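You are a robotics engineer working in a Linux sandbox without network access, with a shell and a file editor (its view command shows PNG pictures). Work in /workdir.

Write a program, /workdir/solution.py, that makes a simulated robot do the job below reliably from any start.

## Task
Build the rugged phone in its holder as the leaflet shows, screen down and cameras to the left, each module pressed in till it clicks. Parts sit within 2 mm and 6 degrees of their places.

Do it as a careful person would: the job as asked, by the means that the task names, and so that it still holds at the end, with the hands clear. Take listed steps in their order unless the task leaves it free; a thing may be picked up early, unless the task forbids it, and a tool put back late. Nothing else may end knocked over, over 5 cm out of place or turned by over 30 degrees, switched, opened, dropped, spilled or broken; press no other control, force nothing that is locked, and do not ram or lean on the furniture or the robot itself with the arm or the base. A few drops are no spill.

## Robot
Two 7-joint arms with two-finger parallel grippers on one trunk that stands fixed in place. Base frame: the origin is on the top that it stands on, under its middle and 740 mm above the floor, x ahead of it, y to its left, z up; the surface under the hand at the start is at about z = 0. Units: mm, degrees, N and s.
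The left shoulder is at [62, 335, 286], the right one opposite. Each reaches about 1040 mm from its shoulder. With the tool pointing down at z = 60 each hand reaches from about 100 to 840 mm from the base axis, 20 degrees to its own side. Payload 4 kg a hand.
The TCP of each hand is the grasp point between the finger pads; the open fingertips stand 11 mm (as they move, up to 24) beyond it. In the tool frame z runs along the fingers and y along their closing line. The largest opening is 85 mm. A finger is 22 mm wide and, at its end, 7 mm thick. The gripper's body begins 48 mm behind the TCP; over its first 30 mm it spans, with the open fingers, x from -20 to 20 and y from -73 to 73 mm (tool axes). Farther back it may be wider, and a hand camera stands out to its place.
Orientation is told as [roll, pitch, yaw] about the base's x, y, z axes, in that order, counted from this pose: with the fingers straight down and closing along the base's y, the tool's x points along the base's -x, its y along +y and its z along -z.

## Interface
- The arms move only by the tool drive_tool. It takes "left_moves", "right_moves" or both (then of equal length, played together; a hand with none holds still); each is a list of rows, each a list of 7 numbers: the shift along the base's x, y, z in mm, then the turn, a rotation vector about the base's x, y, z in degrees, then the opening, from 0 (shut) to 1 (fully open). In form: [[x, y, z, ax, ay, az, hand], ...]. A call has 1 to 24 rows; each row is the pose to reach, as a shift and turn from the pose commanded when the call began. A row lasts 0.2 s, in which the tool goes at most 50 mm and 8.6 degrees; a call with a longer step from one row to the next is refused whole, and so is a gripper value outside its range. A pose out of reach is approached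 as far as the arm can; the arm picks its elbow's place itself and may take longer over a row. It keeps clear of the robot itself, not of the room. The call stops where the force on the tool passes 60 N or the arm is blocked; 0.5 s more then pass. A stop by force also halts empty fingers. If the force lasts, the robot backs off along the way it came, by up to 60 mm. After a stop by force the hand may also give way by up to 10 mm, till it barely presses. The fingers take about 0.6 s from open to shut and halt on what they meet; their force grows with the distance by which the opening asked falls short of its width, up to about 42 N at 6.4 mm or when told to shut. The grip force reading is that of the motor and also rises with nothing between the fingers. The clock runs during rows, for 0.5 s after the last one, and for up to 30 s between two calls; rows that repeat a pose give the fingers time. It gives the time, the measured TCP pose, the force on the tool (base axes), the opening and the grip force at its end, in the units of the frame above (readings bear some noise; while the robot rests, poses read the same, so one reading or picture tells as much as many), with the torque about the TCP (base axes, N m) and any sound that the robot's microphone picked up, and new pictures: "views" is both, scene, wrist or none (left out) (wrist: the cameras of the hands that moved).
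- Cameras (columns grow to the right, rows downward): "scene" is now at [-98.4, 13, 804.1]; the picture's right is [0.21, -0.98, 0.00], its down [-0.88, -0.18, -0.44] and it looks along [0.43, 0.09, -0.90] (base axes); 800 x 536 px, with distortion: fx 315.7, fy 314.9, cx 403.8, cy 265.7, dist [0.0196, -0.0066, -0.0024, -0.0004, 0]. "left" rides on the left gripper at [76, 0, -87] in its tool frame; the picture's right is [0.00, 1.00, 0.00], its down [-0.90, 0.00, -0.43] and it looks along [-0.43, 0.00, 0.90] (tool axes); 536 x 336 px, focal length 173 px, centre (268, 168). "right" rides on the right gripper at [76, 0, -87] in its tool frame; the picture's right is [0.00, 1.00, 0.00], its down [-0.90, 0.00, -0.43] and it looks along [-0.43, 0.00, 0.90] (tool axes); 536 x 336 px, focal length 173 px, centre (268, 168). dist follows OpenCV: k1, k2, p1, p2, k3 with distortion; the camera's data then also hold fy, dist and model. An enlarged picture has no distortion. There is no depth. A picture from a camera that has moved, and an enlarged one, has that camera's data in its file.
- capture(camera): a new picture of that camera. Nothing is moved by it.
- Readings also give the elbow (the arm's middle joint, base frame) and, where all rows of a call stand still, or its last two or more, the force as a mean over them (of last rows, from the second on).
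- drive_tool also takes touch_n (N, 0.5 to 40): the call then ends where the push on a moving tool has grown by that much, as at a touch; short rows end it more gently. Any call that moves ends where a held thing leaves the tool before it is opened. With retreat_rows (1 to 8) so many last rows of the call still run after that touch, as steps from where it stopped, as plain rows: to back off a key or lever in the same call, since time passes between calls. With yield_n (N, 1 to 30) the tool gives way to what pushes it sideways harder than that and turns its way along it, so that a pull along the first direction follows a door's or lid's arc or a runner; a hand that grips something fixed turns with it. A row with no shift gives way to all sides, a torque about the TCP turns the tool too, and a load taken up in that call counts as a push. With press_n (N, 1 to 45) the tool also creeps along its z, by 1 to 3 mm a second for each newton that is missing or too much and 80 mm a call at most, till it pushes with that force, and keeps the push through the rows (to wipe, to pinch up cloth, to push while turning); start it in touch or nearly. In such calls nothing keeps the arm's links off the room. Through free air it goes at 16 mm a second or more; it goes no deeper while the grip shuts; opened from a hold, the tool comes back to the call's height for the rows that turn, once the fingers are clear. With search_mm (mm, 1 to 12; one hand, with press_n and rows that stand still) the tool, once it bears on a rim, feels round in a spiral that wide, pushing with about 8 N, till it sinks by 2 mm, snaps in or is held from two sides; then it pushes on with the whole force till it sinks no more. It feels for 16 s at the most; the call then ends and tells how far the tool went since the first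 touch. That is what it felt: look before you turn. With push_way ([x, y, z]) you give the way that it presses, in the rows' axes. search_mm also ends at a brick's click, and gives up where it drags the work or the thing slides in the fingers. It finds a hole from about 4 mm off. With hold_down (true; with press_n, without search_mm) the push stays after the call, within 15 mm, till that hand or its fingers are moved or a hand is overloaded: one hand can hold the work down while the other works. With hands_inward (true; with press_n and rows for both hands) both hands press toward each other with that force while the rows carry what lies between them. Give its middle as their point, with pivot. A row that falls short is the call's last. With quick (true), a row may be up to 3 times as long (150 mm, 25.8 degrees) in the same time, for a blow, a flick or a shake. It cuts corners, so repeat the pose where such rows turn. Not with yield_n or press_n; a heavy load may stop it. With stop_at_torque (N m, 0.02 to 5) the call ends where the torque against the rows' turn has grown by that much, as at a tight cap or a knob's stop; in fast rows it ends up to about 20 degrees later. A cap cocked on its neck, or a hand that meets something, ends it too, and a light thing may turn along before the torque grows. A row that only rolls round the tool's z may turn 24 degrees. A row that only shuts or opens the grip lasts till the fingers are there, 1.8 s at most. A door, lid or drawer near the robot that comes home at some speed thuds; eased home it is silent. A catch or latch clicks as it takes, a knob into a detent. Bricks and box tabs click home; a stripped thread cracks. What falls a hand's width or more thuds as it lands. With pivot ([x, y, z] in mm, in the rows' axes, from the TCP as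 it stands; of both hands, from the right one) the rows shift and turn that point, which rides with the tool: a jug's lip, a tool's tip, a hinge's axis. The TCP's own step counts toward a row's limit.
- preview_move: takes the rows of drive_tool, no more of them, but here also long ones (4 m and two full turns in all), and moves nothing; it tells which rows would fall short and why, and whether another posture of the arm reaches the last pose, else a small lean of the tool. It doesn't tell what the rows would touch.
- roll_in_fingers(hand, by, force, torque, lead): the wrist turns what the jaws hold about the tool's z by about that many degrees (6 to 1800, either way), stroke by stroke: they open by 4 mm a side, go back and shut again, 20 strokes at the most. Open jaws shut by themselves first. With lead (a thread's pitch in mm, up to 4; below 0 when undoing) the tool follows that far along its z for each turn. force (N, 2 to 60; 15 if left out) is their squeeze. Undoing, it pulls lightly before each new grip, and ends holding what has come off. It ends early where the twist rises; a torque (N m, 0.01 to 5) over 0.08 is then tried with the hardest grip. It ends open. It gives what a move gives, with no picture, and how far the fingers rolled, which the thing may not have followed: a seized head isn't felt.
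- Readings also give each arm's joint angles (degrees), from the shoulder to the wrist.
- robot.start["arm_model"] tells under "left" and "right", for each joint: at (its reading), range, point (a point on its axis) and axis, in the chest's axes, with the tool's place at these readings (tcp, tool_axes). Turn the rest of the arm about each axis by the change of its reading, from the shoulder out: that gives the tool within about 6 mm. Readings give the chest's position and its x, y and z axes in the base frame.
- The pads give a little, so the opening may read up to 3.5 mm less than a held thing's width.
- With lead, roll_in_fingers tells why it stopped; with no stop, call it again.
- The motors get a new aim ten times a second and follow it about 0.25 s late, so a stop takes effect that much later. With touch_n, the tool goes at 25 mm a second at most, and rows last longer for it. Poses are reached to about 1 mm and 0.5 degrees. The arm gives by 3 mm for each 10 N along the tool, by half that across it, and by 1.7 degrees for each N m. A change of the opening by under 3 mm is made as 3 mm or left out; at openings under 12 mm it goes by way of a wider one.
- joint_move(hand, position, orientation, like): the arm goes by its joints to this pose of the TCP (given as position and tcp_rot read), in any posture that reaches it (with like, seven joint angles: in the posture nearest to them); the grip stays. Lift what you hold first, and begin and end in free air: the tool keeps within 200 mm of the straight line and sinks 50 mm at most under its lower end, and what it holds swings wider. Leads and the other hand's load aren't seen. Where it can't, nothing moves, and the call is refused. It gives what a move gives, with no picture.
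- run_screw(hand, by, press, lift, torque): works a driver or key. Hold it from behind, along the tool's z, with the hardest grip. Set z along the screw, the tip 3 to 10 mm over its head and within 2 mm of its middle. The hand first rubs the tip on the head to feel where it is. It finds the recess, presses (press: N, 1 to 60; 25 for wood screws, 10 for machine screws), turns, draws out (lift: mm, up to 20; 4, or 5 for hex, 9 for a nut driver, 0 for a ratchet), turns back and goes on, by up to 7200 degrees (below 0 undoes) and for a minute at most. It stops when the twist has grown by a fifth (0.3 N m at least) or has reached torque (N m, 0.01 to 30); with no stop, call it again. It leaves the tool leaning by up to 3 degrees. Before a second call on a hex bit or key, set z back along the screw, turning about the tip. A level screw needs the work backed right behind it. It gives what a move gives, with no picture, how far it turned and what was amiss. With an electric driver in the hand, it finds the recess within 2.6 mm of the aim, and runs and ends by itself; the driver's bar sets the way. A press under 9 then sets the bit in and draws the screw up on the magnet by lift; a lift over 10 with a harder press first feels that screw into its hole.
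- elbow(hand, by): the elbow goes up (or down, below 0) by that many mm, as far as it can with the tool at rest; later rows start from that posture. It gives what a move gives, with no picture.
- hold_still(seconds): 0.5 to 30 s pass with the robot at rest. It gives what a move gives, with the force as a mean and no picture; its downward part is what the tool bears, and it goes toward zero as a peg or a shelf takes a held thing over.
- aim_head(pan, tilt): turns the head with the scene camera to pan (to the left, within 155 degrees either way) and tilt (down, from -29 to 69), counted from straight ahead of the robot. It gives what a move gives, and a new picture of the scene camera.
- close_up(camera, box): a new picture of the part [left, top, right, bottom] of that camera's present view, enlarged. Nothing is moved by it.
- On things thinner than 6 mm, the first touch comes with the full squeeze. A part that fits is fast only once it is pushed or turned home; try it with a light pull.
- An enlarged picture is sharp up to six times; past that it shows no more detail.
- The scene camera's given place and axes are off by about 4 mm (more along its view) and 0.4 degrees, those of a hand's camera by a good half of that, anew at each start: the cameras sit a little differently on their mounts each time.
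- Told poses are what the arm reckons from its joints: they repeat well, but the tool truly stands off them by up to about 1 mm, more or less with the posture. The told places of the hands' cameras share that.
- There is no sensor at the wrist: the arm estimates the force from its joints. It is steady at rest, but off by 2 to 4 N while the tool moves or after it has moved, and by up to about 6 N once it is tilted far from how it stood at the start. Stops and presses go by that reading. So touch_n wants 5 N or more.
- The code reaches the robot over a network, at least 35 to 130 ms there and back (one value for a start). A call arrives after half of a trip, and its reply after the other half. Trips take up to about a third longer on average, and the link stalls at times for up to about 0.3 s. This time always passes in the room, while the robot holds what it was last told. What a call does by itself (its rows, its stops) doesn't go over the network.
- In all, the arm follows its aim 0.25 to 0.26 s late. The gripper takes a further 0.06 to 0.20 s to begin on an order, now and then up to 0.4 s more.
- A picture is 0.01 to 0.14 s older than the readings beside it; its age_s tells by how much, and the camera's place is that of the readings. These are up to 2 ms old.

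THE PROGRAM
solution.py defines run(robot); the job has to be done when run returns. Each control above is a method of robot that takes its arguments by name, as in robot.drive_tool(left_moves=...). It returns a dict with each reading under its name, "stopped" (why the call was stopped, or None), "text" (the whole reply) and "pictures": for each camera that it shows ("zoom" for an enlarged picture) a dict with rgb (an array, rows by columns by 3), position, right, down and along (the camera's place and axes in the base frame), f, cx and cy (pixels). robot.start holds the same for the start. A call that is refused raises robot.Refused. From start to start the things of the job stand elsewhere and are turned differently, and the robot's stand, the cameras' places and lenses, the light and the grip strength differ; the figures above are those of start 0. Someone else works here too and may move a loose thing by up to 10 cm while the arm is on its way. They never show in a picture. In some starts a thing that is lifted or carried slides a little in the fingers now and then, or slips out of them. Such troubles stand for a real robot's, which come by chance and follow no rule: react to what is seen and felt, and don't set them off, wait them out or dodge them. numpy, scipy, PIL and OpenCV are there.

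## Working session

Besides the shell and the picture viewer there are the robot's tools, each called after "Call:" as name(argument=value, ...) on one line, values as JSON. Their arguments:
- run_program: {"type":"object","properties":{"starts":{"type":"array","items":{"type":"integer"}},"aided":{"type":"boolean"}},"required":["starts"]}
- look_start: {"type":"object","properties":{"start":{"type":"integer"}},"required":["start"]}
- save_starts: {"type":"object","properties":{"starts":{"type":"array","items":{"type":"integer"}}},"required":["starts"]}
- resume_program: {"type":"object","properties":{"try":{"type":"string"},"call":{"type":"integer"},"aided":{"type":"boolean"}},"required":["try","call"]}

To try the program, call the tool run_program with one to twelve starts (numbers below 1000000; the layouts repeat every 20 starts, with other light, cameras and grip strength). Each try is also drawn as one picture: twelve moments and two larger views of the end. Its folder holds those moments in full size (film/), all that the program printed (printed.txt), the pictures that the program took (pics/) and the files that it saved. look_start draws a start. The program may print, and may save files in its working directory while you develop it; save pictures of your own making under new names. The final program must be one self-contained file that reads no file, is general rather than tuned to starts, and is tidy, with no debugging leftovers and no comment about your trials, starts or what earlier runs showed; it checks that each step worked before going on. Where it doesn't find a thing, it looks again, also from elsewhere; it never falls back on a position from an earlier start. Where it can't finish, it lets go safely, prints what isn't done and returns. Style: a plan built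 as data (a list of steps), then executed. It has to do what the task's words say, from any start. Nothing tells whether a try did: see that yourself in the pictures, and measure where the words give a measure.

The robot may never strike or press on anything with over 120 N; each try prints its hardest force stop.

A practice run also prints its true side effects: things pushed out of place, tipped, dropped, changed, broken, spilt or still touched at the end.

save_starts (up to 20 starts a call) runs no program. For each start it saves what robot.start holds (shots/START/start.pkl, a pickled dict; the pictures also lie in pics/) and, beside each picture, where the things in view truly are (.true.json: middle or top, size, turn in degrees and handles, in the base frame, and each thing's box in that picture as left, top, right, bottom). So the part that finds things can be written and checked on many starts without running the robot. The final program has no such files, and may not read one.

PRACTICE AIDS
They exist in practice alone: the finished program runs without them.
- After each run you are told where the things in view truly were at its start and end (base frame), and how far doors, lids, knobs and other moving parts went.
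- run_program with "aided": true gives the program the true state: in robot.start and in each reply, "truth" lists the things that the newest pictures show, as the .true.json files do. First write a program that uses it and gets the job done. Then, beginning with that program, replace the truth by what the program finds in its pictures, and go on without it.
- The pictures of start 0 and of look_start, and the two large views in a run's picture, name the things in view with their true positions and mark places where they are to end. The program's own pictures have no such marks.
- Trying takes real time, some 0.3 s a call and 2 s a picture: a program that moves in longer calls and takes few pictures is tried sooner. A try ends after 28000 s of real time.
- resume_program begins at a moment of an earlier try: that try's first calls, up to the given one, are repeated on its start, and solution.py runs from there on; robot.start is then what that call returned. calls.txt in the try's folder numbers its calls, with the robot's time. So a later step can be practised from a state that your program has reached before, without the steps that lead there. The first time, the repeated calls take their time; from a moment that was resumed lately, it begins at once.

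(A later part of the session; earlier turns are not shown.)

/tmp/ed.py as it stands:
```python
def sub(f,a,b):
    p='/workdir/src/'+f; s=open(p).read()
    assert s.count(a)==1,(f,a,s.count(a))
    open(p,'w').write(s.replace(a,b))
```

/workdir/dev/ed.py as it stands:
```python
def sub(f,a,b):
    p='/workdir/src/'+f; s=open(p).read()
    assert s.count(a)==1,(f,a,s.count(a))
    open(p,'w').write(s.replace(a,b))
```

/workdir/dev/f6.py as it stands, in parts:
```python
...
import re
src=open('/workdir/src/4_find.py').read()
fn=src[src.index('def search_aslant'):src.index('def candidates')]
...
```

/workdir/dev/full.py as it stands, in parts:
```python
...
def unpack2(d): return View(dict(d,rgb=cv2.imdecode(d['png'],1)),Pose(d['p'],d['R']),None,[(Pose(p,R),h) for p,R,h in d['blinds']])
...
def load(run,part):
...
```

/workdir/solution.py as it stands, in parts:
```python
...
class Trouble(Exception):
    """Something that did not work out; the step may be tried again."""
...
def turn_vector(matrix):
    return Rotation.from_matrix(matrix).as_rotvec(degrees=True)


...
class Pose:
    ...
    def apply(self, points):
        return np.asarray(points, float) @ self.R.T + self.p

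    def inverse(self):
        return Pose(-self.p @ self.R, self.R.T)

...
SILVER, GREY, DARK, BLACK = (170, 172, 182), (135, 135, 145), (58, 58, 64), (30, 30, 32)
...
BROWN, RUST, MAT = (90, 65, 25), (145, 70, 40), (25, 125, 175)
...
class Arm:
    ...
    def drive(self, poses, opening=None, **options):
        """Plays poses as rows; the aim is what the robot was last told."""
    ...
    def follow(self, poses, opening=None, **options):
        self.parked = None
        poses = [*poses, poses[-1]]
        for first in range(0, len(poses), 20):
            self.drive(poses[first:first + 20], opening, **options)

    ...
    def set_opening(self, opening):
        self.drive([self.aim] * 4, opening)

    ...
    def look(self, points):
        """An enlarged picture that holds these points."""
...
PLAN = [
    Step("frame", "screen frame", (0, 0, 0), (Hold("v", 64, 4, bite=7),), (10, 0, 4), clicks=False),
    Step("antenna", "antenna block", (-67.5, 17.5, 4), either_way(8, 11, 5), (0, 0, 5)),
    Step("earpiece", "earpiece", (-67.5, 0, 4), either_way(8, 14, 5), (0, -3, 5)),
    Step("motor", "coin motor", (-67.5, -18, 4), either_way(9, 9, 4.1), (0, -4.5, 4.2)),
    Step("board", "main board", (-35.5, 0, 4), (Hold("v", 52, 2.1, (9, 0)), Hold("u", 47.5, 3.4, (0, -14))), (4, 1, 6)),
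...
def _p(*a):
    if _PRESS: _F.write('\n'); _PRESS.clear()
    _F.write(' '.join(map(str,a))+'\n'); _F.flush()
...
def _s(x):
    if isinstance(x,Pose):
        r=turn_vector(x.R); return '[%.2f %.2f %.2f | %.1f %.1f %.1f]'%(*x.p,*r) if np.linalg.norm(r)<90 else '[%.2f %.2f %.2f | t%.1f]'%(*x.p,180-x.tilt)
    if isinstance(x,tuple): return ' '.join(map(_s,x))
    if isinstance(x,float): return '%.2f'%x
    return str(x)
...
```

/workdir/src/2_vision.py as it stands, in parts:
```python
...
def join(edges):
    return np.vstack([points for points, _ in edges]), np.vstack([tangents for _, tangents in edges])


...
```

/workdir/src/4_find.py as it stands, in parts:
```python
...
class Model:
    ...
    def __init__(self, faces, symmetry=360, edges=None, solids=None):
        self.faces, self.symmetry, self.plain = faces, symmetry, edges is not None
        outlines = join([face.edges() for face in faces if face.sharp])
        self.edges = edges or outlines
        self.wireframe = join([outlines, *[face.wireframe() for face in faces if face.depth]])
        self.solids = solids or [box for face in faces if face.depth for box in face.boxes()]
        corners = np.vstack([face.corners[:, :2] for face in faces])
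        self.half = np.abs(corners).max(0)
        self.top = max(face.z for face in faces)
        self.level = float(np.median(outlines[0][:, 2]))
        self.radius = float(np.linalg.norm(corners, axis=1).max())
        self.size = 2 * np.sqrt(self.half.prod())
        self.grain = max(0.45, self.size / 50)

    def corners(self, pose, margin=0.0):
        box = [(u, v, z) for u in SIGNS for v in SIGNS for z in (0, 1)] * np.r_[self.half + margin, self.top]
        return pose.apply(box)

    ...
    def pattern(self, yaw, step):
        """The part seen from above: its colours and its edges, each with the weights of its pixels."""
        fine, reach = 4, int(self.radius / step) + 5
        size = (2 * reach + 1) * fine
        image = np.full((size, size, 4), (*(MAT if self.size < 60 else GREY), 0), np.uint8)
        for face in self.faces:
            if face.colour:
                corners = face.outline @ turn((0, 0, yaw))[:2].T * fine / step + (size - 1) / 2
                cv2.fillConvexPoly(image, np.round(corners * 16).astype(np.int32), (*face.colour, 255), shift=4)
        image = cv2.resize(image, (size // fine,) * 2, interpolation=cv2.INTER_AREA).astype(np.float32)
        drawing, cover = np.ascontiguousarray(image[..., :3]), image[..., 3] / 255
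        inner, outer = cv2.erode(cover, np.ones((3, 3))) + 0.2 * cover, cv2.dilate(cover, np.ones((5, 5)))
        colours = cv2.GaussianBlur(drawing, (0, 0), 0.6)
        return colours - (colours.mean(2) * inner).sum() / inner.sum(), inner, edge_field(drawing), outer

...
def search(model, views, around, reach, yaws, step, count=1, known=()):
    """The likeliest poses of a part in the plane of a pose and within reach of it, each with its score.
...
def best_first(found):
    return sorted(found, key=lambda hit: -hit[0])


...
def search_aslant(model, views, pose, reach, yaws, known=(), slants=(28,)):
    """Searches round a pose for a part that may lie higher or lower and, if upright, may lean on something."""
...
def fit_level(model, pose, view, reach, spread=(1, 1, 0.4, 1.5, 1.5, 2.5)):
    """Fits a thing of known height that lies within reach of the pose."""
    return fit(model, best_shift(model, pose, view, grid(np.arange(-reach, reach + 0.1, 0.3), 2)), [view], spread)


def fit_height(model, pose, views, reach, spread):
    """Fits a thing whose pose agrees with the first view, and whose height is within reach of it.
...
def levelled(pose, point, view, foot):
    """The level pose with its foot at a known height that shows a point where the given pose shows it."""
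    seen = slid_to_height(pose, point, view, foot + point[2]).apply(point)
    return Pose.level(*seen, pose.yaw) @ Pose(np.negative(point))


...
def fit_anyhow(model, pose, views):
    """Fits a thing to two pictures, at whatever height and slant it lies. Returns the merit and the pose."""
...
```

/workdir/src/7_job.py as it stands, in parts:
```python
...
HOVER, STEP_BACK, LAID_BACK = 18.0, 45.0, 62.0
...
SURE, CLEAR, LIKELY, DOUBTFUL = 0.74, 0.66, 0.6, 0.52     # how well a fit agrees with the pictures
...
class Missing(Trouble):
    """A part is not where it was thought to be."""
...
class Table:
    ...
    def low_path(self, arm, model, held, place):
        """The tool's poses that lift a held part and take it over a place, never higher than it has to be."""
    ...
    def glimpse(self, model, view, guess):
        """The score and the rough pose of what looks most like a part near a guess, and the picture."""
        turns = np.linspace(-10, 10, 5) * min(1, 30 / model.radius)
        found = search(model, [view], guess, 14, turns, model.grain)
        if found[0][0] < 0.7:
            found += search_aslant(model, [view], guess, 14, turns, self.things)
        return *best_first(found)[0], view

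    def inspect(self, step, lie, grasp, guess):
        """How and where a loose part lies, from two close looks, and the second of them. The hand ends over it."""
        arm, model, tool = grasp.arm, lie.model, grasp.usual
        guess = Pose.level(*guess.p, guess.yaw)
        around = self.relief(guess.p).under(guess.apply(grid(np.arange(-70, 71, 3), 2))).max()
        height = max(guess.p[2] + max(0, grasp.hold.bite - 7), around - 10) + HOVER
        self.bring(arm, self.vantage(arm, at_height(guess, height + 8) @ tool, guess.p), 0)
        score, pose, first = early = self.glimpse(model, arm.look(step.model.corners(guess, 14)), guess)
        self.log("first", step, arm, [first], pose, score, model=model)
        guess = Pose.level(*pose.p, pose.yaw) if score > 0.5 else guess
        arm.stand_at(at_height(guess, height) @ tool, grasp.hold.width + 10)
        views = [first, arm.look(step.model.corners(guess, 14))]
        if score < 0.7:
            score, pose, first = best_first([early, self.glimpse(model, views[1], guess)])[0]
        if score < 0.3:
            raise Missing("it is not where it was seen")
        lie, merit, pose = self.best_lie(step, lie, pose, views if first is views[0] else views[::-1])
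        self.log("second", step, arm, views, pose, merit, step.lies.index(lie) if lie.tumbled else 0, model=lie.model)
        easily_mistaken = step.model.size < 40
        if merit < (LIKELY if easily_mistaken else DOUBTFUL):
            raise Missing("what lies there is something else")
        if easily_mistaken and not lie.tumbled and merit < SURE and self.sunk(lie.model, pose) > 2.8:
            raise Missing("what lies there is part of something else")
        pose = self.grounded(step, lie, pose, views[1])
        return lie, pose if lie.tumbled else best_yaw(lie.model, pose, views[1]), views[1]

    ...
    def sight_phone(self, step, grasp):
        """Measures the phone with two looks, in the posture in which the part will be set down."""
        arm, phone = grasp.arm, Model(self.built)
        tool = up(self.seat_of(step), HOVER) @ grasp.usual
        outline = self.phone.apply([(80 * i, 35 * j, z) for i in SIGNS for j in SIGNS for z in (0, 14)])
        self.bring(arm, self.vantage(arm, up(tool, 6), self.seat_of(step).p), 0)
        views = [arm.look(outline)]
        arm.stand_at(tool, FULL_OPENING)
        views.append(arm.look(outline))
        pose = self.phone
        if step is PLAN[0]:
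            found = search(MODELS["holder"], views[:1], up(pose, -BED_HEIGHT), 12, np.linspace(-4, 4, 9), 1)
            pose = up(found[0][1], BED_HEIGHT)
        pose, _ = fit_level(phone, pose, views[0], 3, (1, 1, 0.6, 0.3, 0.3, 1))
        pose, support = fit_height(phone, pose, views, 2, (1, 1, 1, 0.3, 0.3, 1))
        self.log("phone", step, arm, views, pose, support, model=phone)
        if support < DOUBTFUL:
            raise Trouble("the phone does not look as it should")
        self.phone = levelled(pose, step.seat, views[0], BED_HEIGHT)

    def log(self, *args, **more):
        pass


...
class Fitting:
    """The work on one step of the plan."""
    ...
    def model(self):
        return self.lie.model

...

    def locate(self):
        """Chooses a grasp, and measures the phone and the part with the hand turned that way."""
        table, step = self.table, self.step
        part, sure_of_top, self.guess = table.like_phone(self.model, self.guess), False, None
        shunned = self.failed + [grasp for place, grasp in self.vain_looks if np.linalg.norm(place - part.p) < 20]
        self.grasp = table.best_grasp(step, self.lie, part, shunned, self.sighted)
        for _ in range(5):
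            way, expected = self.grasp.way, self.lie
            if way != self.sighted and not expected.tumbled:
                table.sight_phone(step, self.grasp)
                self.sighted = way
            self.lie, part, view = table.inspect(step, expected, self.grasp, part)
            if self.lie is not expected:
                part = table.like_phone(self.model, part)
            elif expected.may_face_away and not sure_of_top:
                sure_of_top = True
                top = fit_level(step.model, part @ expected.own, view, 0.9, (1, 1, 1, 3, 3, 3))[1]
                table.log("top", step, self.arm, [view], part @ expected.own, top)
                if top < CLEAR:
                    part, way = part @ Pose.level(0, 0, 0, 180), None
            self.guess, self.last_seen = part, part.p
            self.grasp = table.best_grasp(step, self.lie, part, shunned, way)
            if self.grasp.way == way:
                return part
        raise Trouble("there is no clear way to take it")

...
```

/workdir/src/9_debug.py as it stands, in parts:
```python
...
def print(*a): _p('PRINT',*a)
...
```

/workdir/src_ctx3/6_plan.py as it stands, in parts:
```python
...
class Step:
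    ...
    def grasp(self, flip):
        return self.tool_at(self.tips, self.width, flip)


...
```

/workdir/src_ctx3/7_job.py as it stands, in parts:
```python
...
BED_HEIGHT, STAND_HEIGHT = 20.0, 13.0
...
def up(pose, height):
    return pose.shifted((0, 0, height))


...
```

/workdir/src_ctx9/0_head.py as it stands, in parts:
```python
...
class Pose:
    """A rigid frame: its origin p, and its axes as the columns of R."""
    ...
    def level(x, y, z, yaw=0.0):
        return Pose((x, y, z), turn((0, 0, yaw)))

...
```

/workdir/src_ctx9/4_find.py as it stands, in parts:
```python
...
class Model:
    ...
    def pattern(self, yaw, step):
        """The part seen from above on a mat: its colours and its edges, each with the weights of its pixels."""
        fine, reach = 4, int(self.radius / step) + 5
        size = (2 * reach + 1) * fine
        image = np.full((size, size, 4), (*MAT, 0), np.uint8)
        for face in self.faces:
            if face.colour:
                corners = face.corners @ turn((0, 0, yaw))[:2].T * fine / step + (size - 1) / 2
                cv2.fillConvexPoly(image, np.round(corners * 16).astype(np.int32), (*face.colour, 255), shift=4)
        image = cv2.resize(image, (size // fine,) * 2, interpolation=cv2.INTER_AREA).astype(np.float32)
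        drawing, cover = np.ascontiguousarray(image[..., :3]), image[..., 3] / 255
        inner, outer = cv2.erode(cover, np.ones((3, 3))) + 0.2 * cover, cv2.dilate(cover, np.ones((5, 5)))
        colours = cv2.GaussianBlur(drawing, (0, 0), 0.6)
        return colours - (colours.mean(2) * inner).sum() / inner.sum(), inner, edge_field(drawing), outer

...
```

```bash
cd /workdir/dev; cat > cv3.py <<'E'
from full import *
import full
R=[r for r in pickle.load(open('/tmp/big.pkl','rb')) if r['part']!='cell' and Pose(R=r['R']).tilt>10]
R=[r for r in R if r['part']=='cover']+[r for r in R if r['part']=='frame'][:3]
rng=np.random.default_rng(0); t0=time.time(); n=0
for r in R:
    t,step=load(r['run'],r['part']); V=[unpack2(v) for v in r['views']]; P=Pose(r['p'],r['R']); out=[]
    for k in range(3):
        g=Pose.level(*(P.p[:2]+rng.normal(0,7,2)),2,P.yaw+rng.normal(0,3))
        score,pose,first=best_first([t.glimpse(step.model,v,g) for v in V])[0]
        m,f=fit_anyhow(step.model,pose,V if first is V[0] else V[::-1]); out.append('g%.2f m%.2f (%.0f %.0f %.0f y%.0f t%.0f)'%(score,m,*f.p,f.yaw,f.tilt)); n+=m>.55
    print(r['run'][:3],r['part'],' | '.join(out),flush=True)
print(n,3*len(R),time.time()-t0)
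E
python cv3.py
```

```text
051 cover g0.54 m0.55 (418 -5 20 y-139 t25) | g0.53 m0.55 (418 -5 20 y-139 t25) | g0.54 m0.54 (418 -5 20 y-139 t24)
051 cover g0.55 m0.64 (418 -5 20 y-139 t25) | g0.56 m0.64 (418 -5 19 y-139 t25) | g0.56 m0.63 (418 -5 20 y-139 t25)
051 cover g0.55 m0.62 (425 -5 17 y-139 t23) | g0.55 m0.62 (425 -5 17 y-139 t23) | g0.56 m0.62 (425 -6 17 y-139 t23)
051 cover g0.56 m0.68 (425 -5 17 y-139 t23) | g0.56 m0.68 (425 -5 17 y-139 t23) | g0.56 m0.68 (425 -5 17 y-139 t23)
051 cover g0.53 m0.67 (425 -5 17 y-139 t23) | g0.53 m0.67 (425 -5 17 y-139 t23) | g0.53 m0.67 (425 -5 17 y-139 t23)
051 cover g0.60 m0.69 (424 -6 18 y-139 t23) | g0.61 m0.69 (424 -6 18 y-139 t23) | g0.61 m0.69 (424 -6 18 y-139 t23)
051 cover g0.58 m0.68 (425 -6 17 y-139 t23) | g0.58 m0.68 (425 -5 17 y-139 t23) | g0.55 m0.69 (425 -6 17 y-139 t23)
051 cover g0.53 m0.63 (425 -5 17 y-139 t23) | g0.51 m0.63 (425 -5 17 y-139 t23) | g0.55 m0.62 (425 -5 17 y-139 t23)
053 cover g0.52 m0.48 (415 9 21 y-145 t15) | g0.52 m0.56 (415 9 23 y-145 t18) | g0.53 m0.48 (415 9 21 y-145 t15)
053 cover g0.58 m0.34 (434 10 11 y-150 t9) | g0.58 m0.34 (434 11 11 y-150 t10) | g0.58 m0.24 (441 18 31 y-150 t6)
053 cover g0.50 m0.60 (432 11 20 y-152 t15) | g0.50 m0.60 (432 11 20 y-152 t15) | g0.50 m0.60 (432 11 20 y-153 t15)
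053 cover g0.54 m0.71 (431 12 20 y-153 t16) | g0.53 m0.72 (432 12 19 y-153 t15) | g0.53 m0.71 (431 12 20 y-153 t16)
048 frame g0.67 m0.88 (284 -37 9 y-91 t16) | g0.67 m0.88 (284 -37 9 y-91 t16) | g0.66 m0.88 (284 -37 9 y-91 t16)
048 frame g0.66 m0.87 (288 -19 9 y-91 t16) | g0.67 m0.87 (288 -19 9 y-91 t16) | g0.66 m0.87 (288 -19 9 y-91 t16)
048 frame g0.66 m0.87 (288 -2 9 y-87 t16) | g0.67 m0.87 (288 -2 9 y-87 t16) | g0.67 m0.87 (288 -2 9 y-87 t16)
37 45 358.5793182849884
```

```bash
cd /workdir/dev; python - <<'E'
from ed import sub
sub('4_find.py','(*(MAT if self.size < 60 else GREY), 0), np.uint8)','(*MAT, 0), np.uint8)')
sub('4_find.py','The part seen from above: its','The part seen from above on a mat: its')
sub('4_find.py','''        self.grain = max(0.45, self.size / 50)
''','''        self.grain, self.leeway = max(0.45, self.size / 50), max(14, self.size / 4)
''')
sub('7_job.py','''        found = search(model, [view], guess, 14, turns, model.grain)
        if found[0][0] < 0.7:
            found += search_aslant(model, [view], guess, 14, turns, self.things)''','''        found = search(model, [view], guess, model.leeway, turns, model.grain)
        if found[0][0] < 0.7:
            found += search_aslant(model, [view], guess, model.leeway, turns, self.things)''')
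sub('7_job.py','min(1, 30 / model.radius)\n        found = search','min(1, 45 / model.radius)\n        found = search')
sub('7_job.py','around - 10) + HOVER','around + model.top - 12) + HOVER')
sub('7_job.py','self.glimpse(model, arm.look(step.model.corners(guess, 14)), guess)','self.glimpse(model, arm.look(step.model.corners(guess, model.leeway)), guess)')
sub('7_job.py','''if score > 0.5 else guess
''','''if score > least_merit - 0.1 else guess
''')
sub('7_job.py','''        arm, model, tool = grasp.arm, lie.model, grasp.usual
        guess = Pose''','''        arm, model, tool = grasp.arm, lie.model, grasp.usual
        least_merit = np.interp(model.size, (30, 100), (LIKELY, 0.47))
        guess = Pose''')
sub('7_job.py','''        easily_mistaken = step.model.size < 40
        if merit < (LIKELY if easily_mistaken else DOUBTFUL):
            raise Missing("what lies there is something else")
        if easily_mistaken and not lie.tumbled and''','''        if merit < least_merit:
            raise Missing("what lies there is something else")
        if model.size < 60 and not lie.tumbled and''')
sub('7_job.py','''        """Measures the phone with two looks, in the posture in which the part will be set down."""''','''        """Measures the phone in the posture in which the part will be set down, and tells whether that worked."""''')
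sub('7_job.py','''        pose, _ = fit_level(phone, pose, views[0], 3, (1, 1, 0.6, 0.3, 0.3, 1))
        pose, support = fit_height(phone, pose, views, 2, (1, 1, 1, 0.3, 0.3, 1))
        self.log("phone", step, arm, views, pose, support, model=phone)
        if support < DOUBTFUL:
            raise Trouble("the phone does not look as it should")
        self.phone = levelled(pose, step.seat, views[0], BED_HEIGHT)
''','''        pose, _ = fit_level(phone, pose, views[0], 3, (1, 1, 0.6, 0.3, 0.3, 1))
        pose, support = fit_height(phone, pose, views, 2, (1, 1, 1, 0.3, 0.3, 1))
        self.log("phone", step, arm, views, pose, support, model=phone)
        if support > DOUBTFUL:
            self.phone = levelled(pose, step.seat, views[0], BED_HEIGHT)
        return support > DOUBTFUL
''')
sub('7_job.py','''                table.sight_phone(step, self.grasp)
                self.sighted = way
''','''                self.sight_phone(part)
''')
sub('7_job.py','''    def locate(self):
''','''    def sight_phone(self, part):
        """Measures the phone for this grasp. Where the part hides it, the last measurement stands."""
        if self.table.sight_phone(self.step, self.grasp):
            self.sighted = self.grasp.way
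        elif np.linalg.norm((part.p - self.table.phone.p)[:2]) > self.model.radius:
            raise Trouble("the phone does not look as it should")

    def locate(self):
''')
E
cat > ../exp/bigdrop.py <<'E'

# ---- experiment: let the large parts fall on the way, several times
PLAN[:]=[s for s in PLAN if s.part in ('frame','board','cell','cover')]
_rng=[None]; _left={'frame':2,'cover':3,'cell':1,'board':1}
_carry=Fitting.carry_over
def _carry2(self,place):
    arm=self.arm
    if _rng[0] is None: _rng[0]=np.random.default_rng(int(abs(arm.robot.start['left_position'][0]*1000+arm.robot.start['right_position'][1]*77))+SEED)
    rng=_rng[0]
    if not _left[self.step.part] or self.lie.tumbled: return _carry(self,place)
    _left[self.step.part]-=1
    poses=self.table.low_path(arm,self.model,self.held,place)
    k=int(rng.integers(min(len(poses)-1,max(3,len(poses)*(3 if self.step.part in('frame','cover') else 6)//10)),len(poses))); aim=arm.opening_aim
    first=max(0,k-8)
    if first: arm.follow(poses[:first])
    rows=poses[first:k+3]; rows+=[rows[-1]]*2
    R=[[*map(float,p.p-arm.aim.p),*map(float,turn_vector(p.R@arm.aim.R.T)),(aim+(7 if first+i>=k-1 else 0))/85] for i,p in enumerate(rows)]
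    arm.reading=arm.robot.drive_tool(**{arm.side+'_moves':R}); arm.aim=rows[-1] if not arm.reading['stopped'] else arm.pose
    _p('DROP',self.step.part,k,len(poses),_s(poses[k]@self.held),'phone uv',np.round(self.table.phone.inverse().apply((poses[k]@self.held).p)))
    arm.drive([up(arm.aim,6)]*3); arm.drive([up(arm.aim,16)]*3); arm.set_opening(aim)
    raise Trouble('dropped on purpose')
Fitting.carry_over=_carry2
SEED=0
E
cd ..; ./mk.sh; cat exp/bigdrop.py >> solution.py
```

```text
(no output)
```

Call:
run_program(starts=[0,3,9,11,12,16])

```text
start 0: the program ran to its end; ended at 829 s after 462 calls; force stops 0; side effects: none; picture: runs/054_start0/film.png
truly, at the start (base frame, mm): screen frame middle [247.0, -41.0, 16.0], turned -91.0 degrees; antenna block middle [302.0, 216.0, 16.0], turned -111.0 degrees; main board middle [304.0, -188.0, 16.0], turned -88.0 degrees; charge board middle [314.0, 267.0, 16.0], turned -99.0 degrees; loudspeaker middle [157.0, 144.0, 16.0], turned -102.0 degrees; copper shield middle [290.0, 165.0, 15.0], turned -106.0 degrees; card module middle [169.0, 195.0, 15.0], turned -98.0 degrees; large camera middle [241.0, 231.0, 17.0], turned -105.0 degrees; medium camera middle [193.0, 296.0, 16.0], turned -111.0 degrees; small camera middle [277.0, 115.0, 16.0], turned -103.0 degrees; phone cell middle [220.0, -189.0, 17.0], turned -90.0 degrees; charging coil middle [218.0, -265.0, 14.0], turned -87.0 degrees; red power link middle [228.0, 174.0, 17.0], turned -104.0 degrees; orange bridge ribbon middle [298.0, -292.0, 17.0], turned -91.0 degrees; green back cover middle [460.0, -107.0, 7.0], turned -91.0 degrees; camera window middle [233.0, -327.0, 15.0], turned -85.0 degrees
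truly, at the end (base frame, mm): screen frame middle [373.0, -20.0, 23.0], turned -90.0 degrees; antenna block middle [302.0, 216.0, 16.0], turned -111.0 degrees; main board middle [373.0, 16.0, 27.0], turned -90.0 degrees; charge board middle [314.0, 267.0, 16.0], turned -99.0 degrees; loudspeaker middle [157.0, 144.0, 16.0], turned -102.0 degrees; copper shield middle [290.0, 165.0, 15.0], turned -106.0 degrees; card module middle [169.0, 195.0, 15.0], turned -98.0 degrees; large camera middle [241.0, 231.0, 17.0], turned -105.0 degrees; medium camera middle [193.0, 296.0, 16.0], turned -111.0 degrees; small camera middle [277.0, 115.0, 16.0], turned -103.0 degrees; charging coil middle [218.0, -265.0, 14.0], turned -87.0 degrees; red power link middle [228.0, 174.0, 17.0], turned -104.0 degrees; orange bridge ribbon middle [298.0, -292.0, 17.0], turned -91.0 degrees; green back cover middle [373.0, -20.0, 31.0], turned -90.0 degrees; camera window middle [233.0, -327.0, 15.0], turned -85.0 degrees; orange finger grip middle [350.0, -291.0, 15.0], turned -88.0 degrees

start 3: the program ran to its end; ended at 1089 s after 548 calls; force stops 0; side effects: none; picture: runs/054_start3/film.png
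truly, at the start (base frame, mm): screen frame middle [186.0, 244.0, 16.0], turned -81.0 degrees; vibration coin motor middle [309.0, 474.0, 15.0], turned -86.0 degrees; earpiece middle [363.0, 535.0, 16.0], turned -89.0 degrees; antenna block middle [432.0, 492.0, 16.0], turned -89.0 degrees; main board middle [290.0, -32.0, 16.0], turned -118.0 degrees; charge board middle [424.0, 544.0, 16.0], turned -77.0 degrees; loudspeaker middle [324.0, 371.0, 16.0], turned -80.0 degrees; copper shield middle [439.0, 441.0, 15.0], turned -84.0 degrees; card module middle [317.0, 423.0, 15.0], turned -76.0 degrees; large camera middle [371.0, 483.0, 17.0], turned -83.0 degrees; medium camera middle [302.0, 526.0, 16.0], turned -89.0 degrees; small camera middle [447.0, 389.0, 16.0], turned -81.0 degrees; phone cell middle [216.0, 9.0, 17.0], turned -120.0 degrees; charging coil middle [176.0, -55.0, 14.0], turned -117.0 degrees; red power link middle [379.0, 426.0, 17.0], turned -82.0 degrees; orange bridge ribbon middle [232.0, -119.0, 17.0], turned -121.0 degrees
truly, at the end (base frame, mm): screen frame middle [323.0, 180.0, 23.0], turned -90.0 degrees; vibration coin motor middle [309.0, 474.0, 15.0], turned -86.0 degrees; earpiece middle [363.0, 535.0, 16.0], turned -89.0 degrees; antenna block middle [432.0, 492.0, 16.0], turned -89.0 degrees; charge board middle [424.0, 544.0, 16.0], turned -77.0 degrees; loudspeaker middle [324.0, 371.0, 16.0], turned -80.0 degrees; copper shield middle [439.0, 441.0, 15.0], turned -84.0 degrees; card module middle [317.0, 423.0, 15.0], turned -76.0 degrees; large camera middle [371.0, 483.0, 17.0], turned -83.0 degrees; medium camera middle [302.0, 526.0, 16.0], turned -89.0 degrees; small camera middle [447.0, 389.0, 16.0], turned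 -81.0 degrees; charging coil middle [176.0, -55.0, 14.0], turned -117.0 degrees; red power link middle [379.0, 426.0, 17.0], turned -82.0 degrees; orange bridge ribbon middle [232.0, -119.0, 17.0], turned -121.0 degrees; green back cover middle [323.0, 180.0, 31.0], turned -90.0 degrees; camera window middle [158.0, -116.0, 15.0], turned -115.0 degrees

start 9: the program ran to its end; ended at 1581 s after 969 calls; force stops 0; side effects: none; picture: runs/054_start9/film.png
truly, at the start (base frame, mm): screen frame middle [138.0, -111.0, 16.0], turned -17.0 degrees; earpiece middle [82.0, 192.0, 16.0], turned -50.0 degrees; antenna block middle [162.0, 202.0, 16.0], turned -49.0 degrees; main board middle [382.0, -242.0, 16.0], turned -83.0 degrees; charge board middle [124.0, 237.0, 16.0], turned -38.0 degrees; loudspeaker middle [156.0, 41.0, 16.0], turned -41.0 degrees; copper shield middle [201.0, 167.0, 15.0], turned -44.0 degrees; card module middle [117.0, 76.0, 15.0], turned -37.0 degrees; large camera middle [121.0, 156.0, 17.0], turned -44.0 degrees; medium camera middle [40.0, 146.0, 16.0], turned -50.0 degrees; small camera middle [239.0, 132.0, 16.0], turned -42.0 degrees; phone cell middle [298.0, -250.0, 17.0], turned -85.0 degrees; charging coil middle [302.0, -326.0, 14.0], turned -82.0 degrees; red power link middle [163.0, 117.0, 17.0], turned -43.0 degrees; orange bridge ribbon middle [385.0, -346.0, 17.0], turned -86.0 degrees; green back cover middle [350.0, 35.0, 7.0], turned -55.0 degrees
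truly, at the end (base frame, mm): screen frame middle [275.0, -30.0, 25.0], turned -44.0 degrees; earpiece middle [82.0, 192.0, 16.0], turned -50.0 degrees; antenna block middle [162.0, 202.0, 16.0], turned -49.0 degrees; main board middle [249.0, -6.0, 30.0], turned -44.0 degrees; charge board middle [124.0, 237.0, 16.0], turned -38.0 degrees; loudspeaker middle [156.0, 41.0, 16.0], turned -41.0 degrees; copper shield middle [201.0, 167.0, 15.0], turned -44.0 degrees; card module middle [117.0, 76.0, 15.0], turned -37.0 degrees; large camera middle [121.0, 156.0, 17.0], turned -44.0 degrees; medium camera middle [40.0, 146.0, 16.0], turned -50.0 degrees; small camera middle [239.0, 132.0, 16.0], turned -42.0 degrees; charging coil middle [302.0, -326.0, 14.0], turned -82.0 degrees; red power link middle [163.0, 117.0, 17.0], turned -43.0 degrees; orange bridge ribbon middle [385.0, -346.0, 17.0], turned -86.0 degrees; green back cover middle [275.0, -30.0, 33.0], turned -44.0 degrees; camera window middle [322.0, -387.0, 15.0], turned -80.0 degrees

start 11: the program ran to its end; ended at 956 s after 529 calls; force stops 0; side effects: none; picture: runs/054_start11/film.png
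truly, at the start (base frame, mm): screen frame middle [231.0, -71.0, 16.0], turned -102.0 degrees; vibration coin motor middle [216.0, 249.0, 15.0], turned -62.0 degrees; earpiece middle [240.0, 326.0, 16.0], turned -65.0 degrees; antenna block middle [320.0, 316.0, 16.0], turned -64.0 degrees; main board middle [286.0, -242.0, 16.0], turned -74.0 degrees; charge board middle [292.0, 359.0, 16.0], turned -53.0 degrees; loudspeaker middle [272.0, 161.0, 16.0], turned -56.0 degrees; copper shield middle [348.0, 272.0, 15.0], turned -59.0 degrees; card module middle [244.0, 205.0, 15.0], turned -52.0 degrees; large camera middle [268.0, 282.0, 17.0], turned -58.0 degrees; medium camera middle [188.0, 292.0, 16.0], turned -65.0 degrees; phone cell middle [205.0, -263.0, 17.0], turned -76.0 degrees; charging coil middle [220.0, -338.0, 14.0], turned -73.0 degrees; red power link middle [299.0, 233.0, 17.0], turned -58.0 degrees; orange bridge ribbon middle [305.0, -344.0, 17.0], turned -77.0 degrees; green back cover middle [469.0, -34.0, 7.0], turned -91.0 degrees
truly, at the end (base frame, mm): screen frame middle [373.0, -20.0, 23.0], turned -90.0 degrees; earpiece middle [240.0, 326.0, 16.0], turned -65.0 degrees; antenna block middle [320.0, 316.0, 16.0], turned -64.0 degrees; main board middle [373.0, 15.0, 27.0], turned -90.0 degrees; charge board middle [292.0, 359.0, 16.0], turned -53.0 degrees; loudspeaker middle [272.0, 161.0, 16.0], turned -56.0 degrees; copper shield middle [348.0, 272.0, 15.0], turned -59.0 degrees; card module middle [244.0, 205.0, 15.0], turned -52.0 degrees; large camera middle [268.0, 282.0, 17.0], turned -58.0 degrees; medium camera middle [188.0, 292.0, 16.0], turned -65.0 degrees; charging coil middle [220.0, -338.0, 14.0], turned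 -73.0 degrees; red power link middle [299.0, 233.0, 17.0], turned -58.0 degrees; orange bridge ribbon middle [305.0, -344.0, 17.0], turned -77.0 degrees; green back cover middle [373.0, -20.0, 31.0], turned -90.0 degrees; camera window middle [249.0, -394.0, 15.0], turned -71.0 degrees; fingerprint reader middle [324.0, 195.0, 15.0], turned -63.0 degrees

start 12: the program ran to its end; ended at 1092 s after 582 calls; force stops 0; side effects: none; picture: runs/054_start12/film.png
truly, at the start (base frame, mm): screen frame middle [184.0, 129.0, 16.0], turned -117.0 degrees; earpiece middle [298.0, 488.0, 16.0], turned -80.0 degrees; antenna block middle [373.0, 457.0, 16.0], turned -79.0 degrees; main board middle [240.0, -42.0, 16.0], turned -87.0 degrees; charge board middle [357.0, 507.0, 16.0], turned -68.0 degrees; loudspeaker middle [286.0, 321.0, 16.0], turned -71.0 degrees; copper shield middle [388.0, 408.0, 15.0], turned -74.0 degrees; card module middle [270.0, 370.0, 15.0], turned -67.0 degrees; large camera middle [314.0, 439.0, 17.0], turned -74.0 degrees; medium camera middle [239.0, 469.0, 16.0], turned -80.0 degrees; phone cell middle [156.0, -46.0, 17.0], turned -88.0 degrees; charging coil middle [156.0, -122.0, 14.0], turned -85.0 degrees; red power link middle [331.0, 383.0, 17.0], turned -73.0 degrees; orange bridge ribbon middle [237.0, -146.0, 17.0], turned -89.0 degrees; green back cover middle [416.0, 126.0, 7.0], turned -92.0 degrees; camera window middle [173.0, -183.0, 15.0], turned -83.0 degrees
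truly, at the end (base frame, mm): screen frame middle [323.0, 130.0, 23.0], turned -90.0 degrees; earpiece middle [298.0, 488.0, 16.0], turned -80.0 degrees; main board middle [323.0, 166.0, 27.0], turned -90.0 degrees; charge board middle [357.0, 507.0, 16.0], turned -68.0 degrees; loudspeaker middle [286.0, 321.0, 16.0], turned -71.0 degrees; copper shield middle [388.0, 408.0, 15.0], turned -74.0 degrees; card module middle [270.0, 370.0, 15.0], turned -67.0 degrees; large camera middle [314.0, 439.0, 17.0], turned -74.0 degrees; medium camera middle [239.0, 469.0, 16.0], turned -80.0 degrees; charging coil middle [156.0, -122.0, 14.0], turned -85.0 degrees; red power link middle [331.0, 383.0, 17.0], turned -73.0 degrees; orange bridge ribbon middle [237.0, -146.0, 17.0], turned -89.0 degrees; green back cover middle [323.0, 130.0, 31.0], turned -90.0 degrees; camera window middle [173.0, -183.0, 15.0], turned -83.0 degrees; fingerprint reader middle [345.0, 339.0, 15.0], turned -79.0 degrees; orange finger grip middle [289.0, -143.0, 15.0], turned -86.0 degrees

start 16: the program ran to its end; ended at 1077 s after 586 calls; force stops 0; side effects: none; picture: runs/054_start16/film.png
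truly, at the start (base frame, mm): screen frame middle [206.0, 8.0, 16.0], turned -91.0 degrees; vibration coin motor middle [350.0, 377.0, 15.0], turned -133.0 degrees; earpiece middle [431.0, 379.0, 16.0], turned -135.0 degrees; antenna block middle [447.0, 300.0, 16.0], turned -135.0 degrees; main board middle [403.0, -193.0, 16.0], turned -109.0 degrees; charge board middle [479.0, 341.0, 16.0], turned -124.0 degrees; loudspeaker middle [285.0, 295.0, 16.0], turned -127.0 degrees; copper shield middle [415.0, 259.0, 15.0], turned -130.0 degrees; card module middle [318.0, 336.0, 15.0], turned -123.0 degrees; large camera middle [398.0, 338.0, 17.0], turned -129.0 degrees; medium camera middle [382.0, 418.0, 16.0], turned -136.0 degrees; small camera middle [383.0, 218.0, 16.0], turned -128.0 degrees; phone cell middle [324.0, -165.0, 17.0], turned -110.0 degrees; charging coil middle [294.0, -235.0, 14.0], turned -107.0 degrees; red power link middle [363.0, 293.0, 17.0], turned -128.0 degrees; orange bridge ribbon middle [361.0, -288.0, 17.0], turned -111.0 degrees
truly, at the end (base frame, mm): screen frame middle [373.0, 30.0, 23.0], turned -90.0 degrees; vibration coin motor middle [350.0, 377.0, 15.0], turned -133.0 degrees; earpiece middle [431.0, 379.0, 16.0], turned -135.0 degrees; antenna block middle [447.0, 300.0, 16.0], turned -135.0 degrees; main board middle [373.0, 66.0, 27.0], turned -90.0 degrees; charge board middle [479.0, 341.0, 16.0], turned -124.0 degrees; loudspeaker middle [285.0, 295.0, 16.0], turned -127.0 degrees; copper shield middle [415.0, 259.0, 15.0], turned -130.0 degrees; card module middle [318.0, 336.0, 15.0], turned -123.0 degrees; large camera middle [398.0, 338.0, 17.0], turned -129.0 degrees; medium camera middle [382.0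, 418.0, 16.0], turned -136.0 degrees; small camera middle [383.0, 218.0, 16.0], turned -128.0 degrees; phone cell middle [373.0, 12.0, 28.0], turned -90.0 degrees; charging coil middle [294.0, -235.0, 14.0], turned -107.0 degrees; red power link middle [363.0, 293.0, 17.0], turned -128.0 degrees; orange bridge ribbon middle [361.0, -288.0, 17.0], turned -111.0 degrees
```

```bash
cd /workdir; W=600 python dev/ev.py 054
```

```text
## 054_start0 4 steps END real 944 rss 271
   frame : DROP [ 0 0 14] L0 z23 t3 .87 grip DROP [ 0 -8 15] L0 z24 .86 grip SLIP L0 z21 .87 press
   board : DROP [10 -2 16] L0 z1 t4 .25 ? L0 z26 .78 L0 z24 .76 OK
   cell : DROP [ 34 -17 15] L0 z17 t8 .36 ? L0 z25 t14 .65 L0 z26 t13 .76 OK
   cover : DROP [61 42 20] L0 z13 t24 .65 grip DROP [22 4 22] L0 z22 t19 .61 grip DROP [32 20 26] ?n survey L0 z14 t28 .62 OK
## 054_start11 4 steps END real 1146 rss 271
   frame : DROP [ 41 -78 18] L0 z9 t13 .90 grip DROP [ 52 -97 13] L0 z9 t13 .90 grip press
   board : DROP [-36  0 17] L0 z26 .79 L0 z26 .83 OK
   cell : DROP [18 -0 16] L0 z26 .68 OK
   cover : DROP [15 27 20] ?n L0 z13 t6 .50 !ad to be drawn into the open L0 z16 t29 .68 grip DROP [ 0 0 20] ?n survey L0 z16 t29 .63 grip DROP [ 4 17 22] ?n survey L0 z13 t19 .50 OK
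## 054_start12 4 steps END real 1298 rss 271
   frame : DROP [ -2 -11 14] L0 z24 t4 .87 grip DROP [ 0 -18 16] L0 z24 .88 grip press
   board : DROP [-11 -26 16] L0 z0 t5 .24 ? L0 z6 t12 .69 OK
   cell : DROP [ 20 -11 16] L0 z-14 t5 .37 ? survey L0 z27 .73 OK
   cover : DROP [ 4 69 16] L0 z1 .71 grip DROP [ 5 22 20] ?n L0 z12 t4 .45 ? survey L0 z17 t29 .44 ? L0 z16 t29 .61 grip DROP [-1 9 21] L0 z10 t9 .31 ? survey L0 z21 t24 .64 grip SLIP L0 z26 .67 snap
## 054_start16 4 steps END real 1224 rss 271
   frame : DROP [ -1 -23 14] L0 z23 t9 .26 ? L0 z13 t24 .81 !ad to be drawn into the open L0 z5 t8 .87 grip DROP [ 2 -10 15] L0 z23 t5 .88 grip press
   board : DROP [46 2 17] L0 z27 .77 grip SLIP L0 z26 .78 grip SLIP L0 z26 .78 SLIP L0 z26 t5 .79 OK
   cell : DROP [ 40 -99 -10] L0 z0 .83 OK
   cover : DROP [14 14 20] ?n survey L0 z27 t12 .58 grip DROP [19 20 21] ?n survey L0 z27 t11 .59 grip DROP [ 5 12 21] L0 z26 t10 .63 OK
## 054_start3 4 steps END real 1172 rss 271
   frame : DROP [-34 -69 17] L0 z11 t5 .86 grip DROP [-17 -49 18] L0 z12 t21 .86 grip !the fingers missed it L0 z6 t8 .87 !ad to be drawn into the open L0 z6 t8 .76 !ad to be drawn into the open L0 z5 t8 .87 grip press
   board : DROP [-1 -0 17] L0 z1 t4 .24 ? L0 z25 .79 OK
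   cell : DROP [ 19 -34 16] L0 z41 t7 .36 ? L0 z5 t10 .71 OK
   cover : DROP [-26 61 19] L0 z4 t6 .76 grip DROP [-22 49 18] L0 z5 t8 .77 grip DROP [-22 74 10] L0 z5 t6 .76 OK
## 054_start9 4 steps END real 1807 rss 271
   frame : DROP [ 1 -23 14] L0 z21 t3 .26 ? L0 z14 t25 .84 grip DROP [ 3 -8 16] L0 z23 t4 .90 grip press
   board : DROP [-19 -17 16] L0 z4 t3 .26 ? L0 z5 t8 .76 OK
   cell : DROP [ 45 -93 -2] survey !pose is now the measured one L0 z0 .83 OK
   cover : DROP [ 8 77 15] L0 z1 .75 grip DROP [ 8 42 20] ?n survey L0 z10 t40 .27 ? L0 z14 t24 .66 grip DROP [11 47 16] ?n survey ?n L0 z-16 t14 .22 ? L0 z12 t12 .25 ? L0 z-0 t7 .36 ? L0 z15 t25 .65 grip press press !it does not go into its seat L0 z28 .63 grip !t has not landed on its seat L0 z28 .70 !t has not landed on its seat L0 z29 .70 !t has not landed on its seat L0 z8 t4 .35 ? L0 z28 .75 !it does not go into its seat L0 z28 .75 OK
```

```bash
cd /workdir && cat mk.sh && wc -l src/* && ./mk.sh && tail -5 solution.py
```

```text
#!/bin/bash
# mk.sh [RUN PART]
cd /workdir; cat src/[0-9]_*.py > solution.py
if [ -n "$1" ]; then d=$(ls -d /workdir/runs/$1*|head -1); echo "RESUME=('$d/state_$2.pkl','$2')" >> solution.py; grep "^== $2 " $d/log.txt; fi
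cd /tmp; python -c "import sys; sys.path.insert(0,'/workdir'); import solution"
    94 src/0_head.py
   190 src/2_vision.py
   165 src/3_parts.py
   363 src/4_find.py
   248 src/5_arm.py
   108 src/6_plan.py
   760 src/7_job.py
   100 src/9_debug.py
  2028 total
        def _i4(self,table,step):
            if names.index(step.part)>names.index(ONLY): raise Trouble('enough')
            _i3(self,table,step)
        Fitting.__init__=_i4
    _run(Spy()); _p('END real',round(_time.time()-_T0),'rss',__import__('resource').getrusage(0).ru_maxrss//1024)
```

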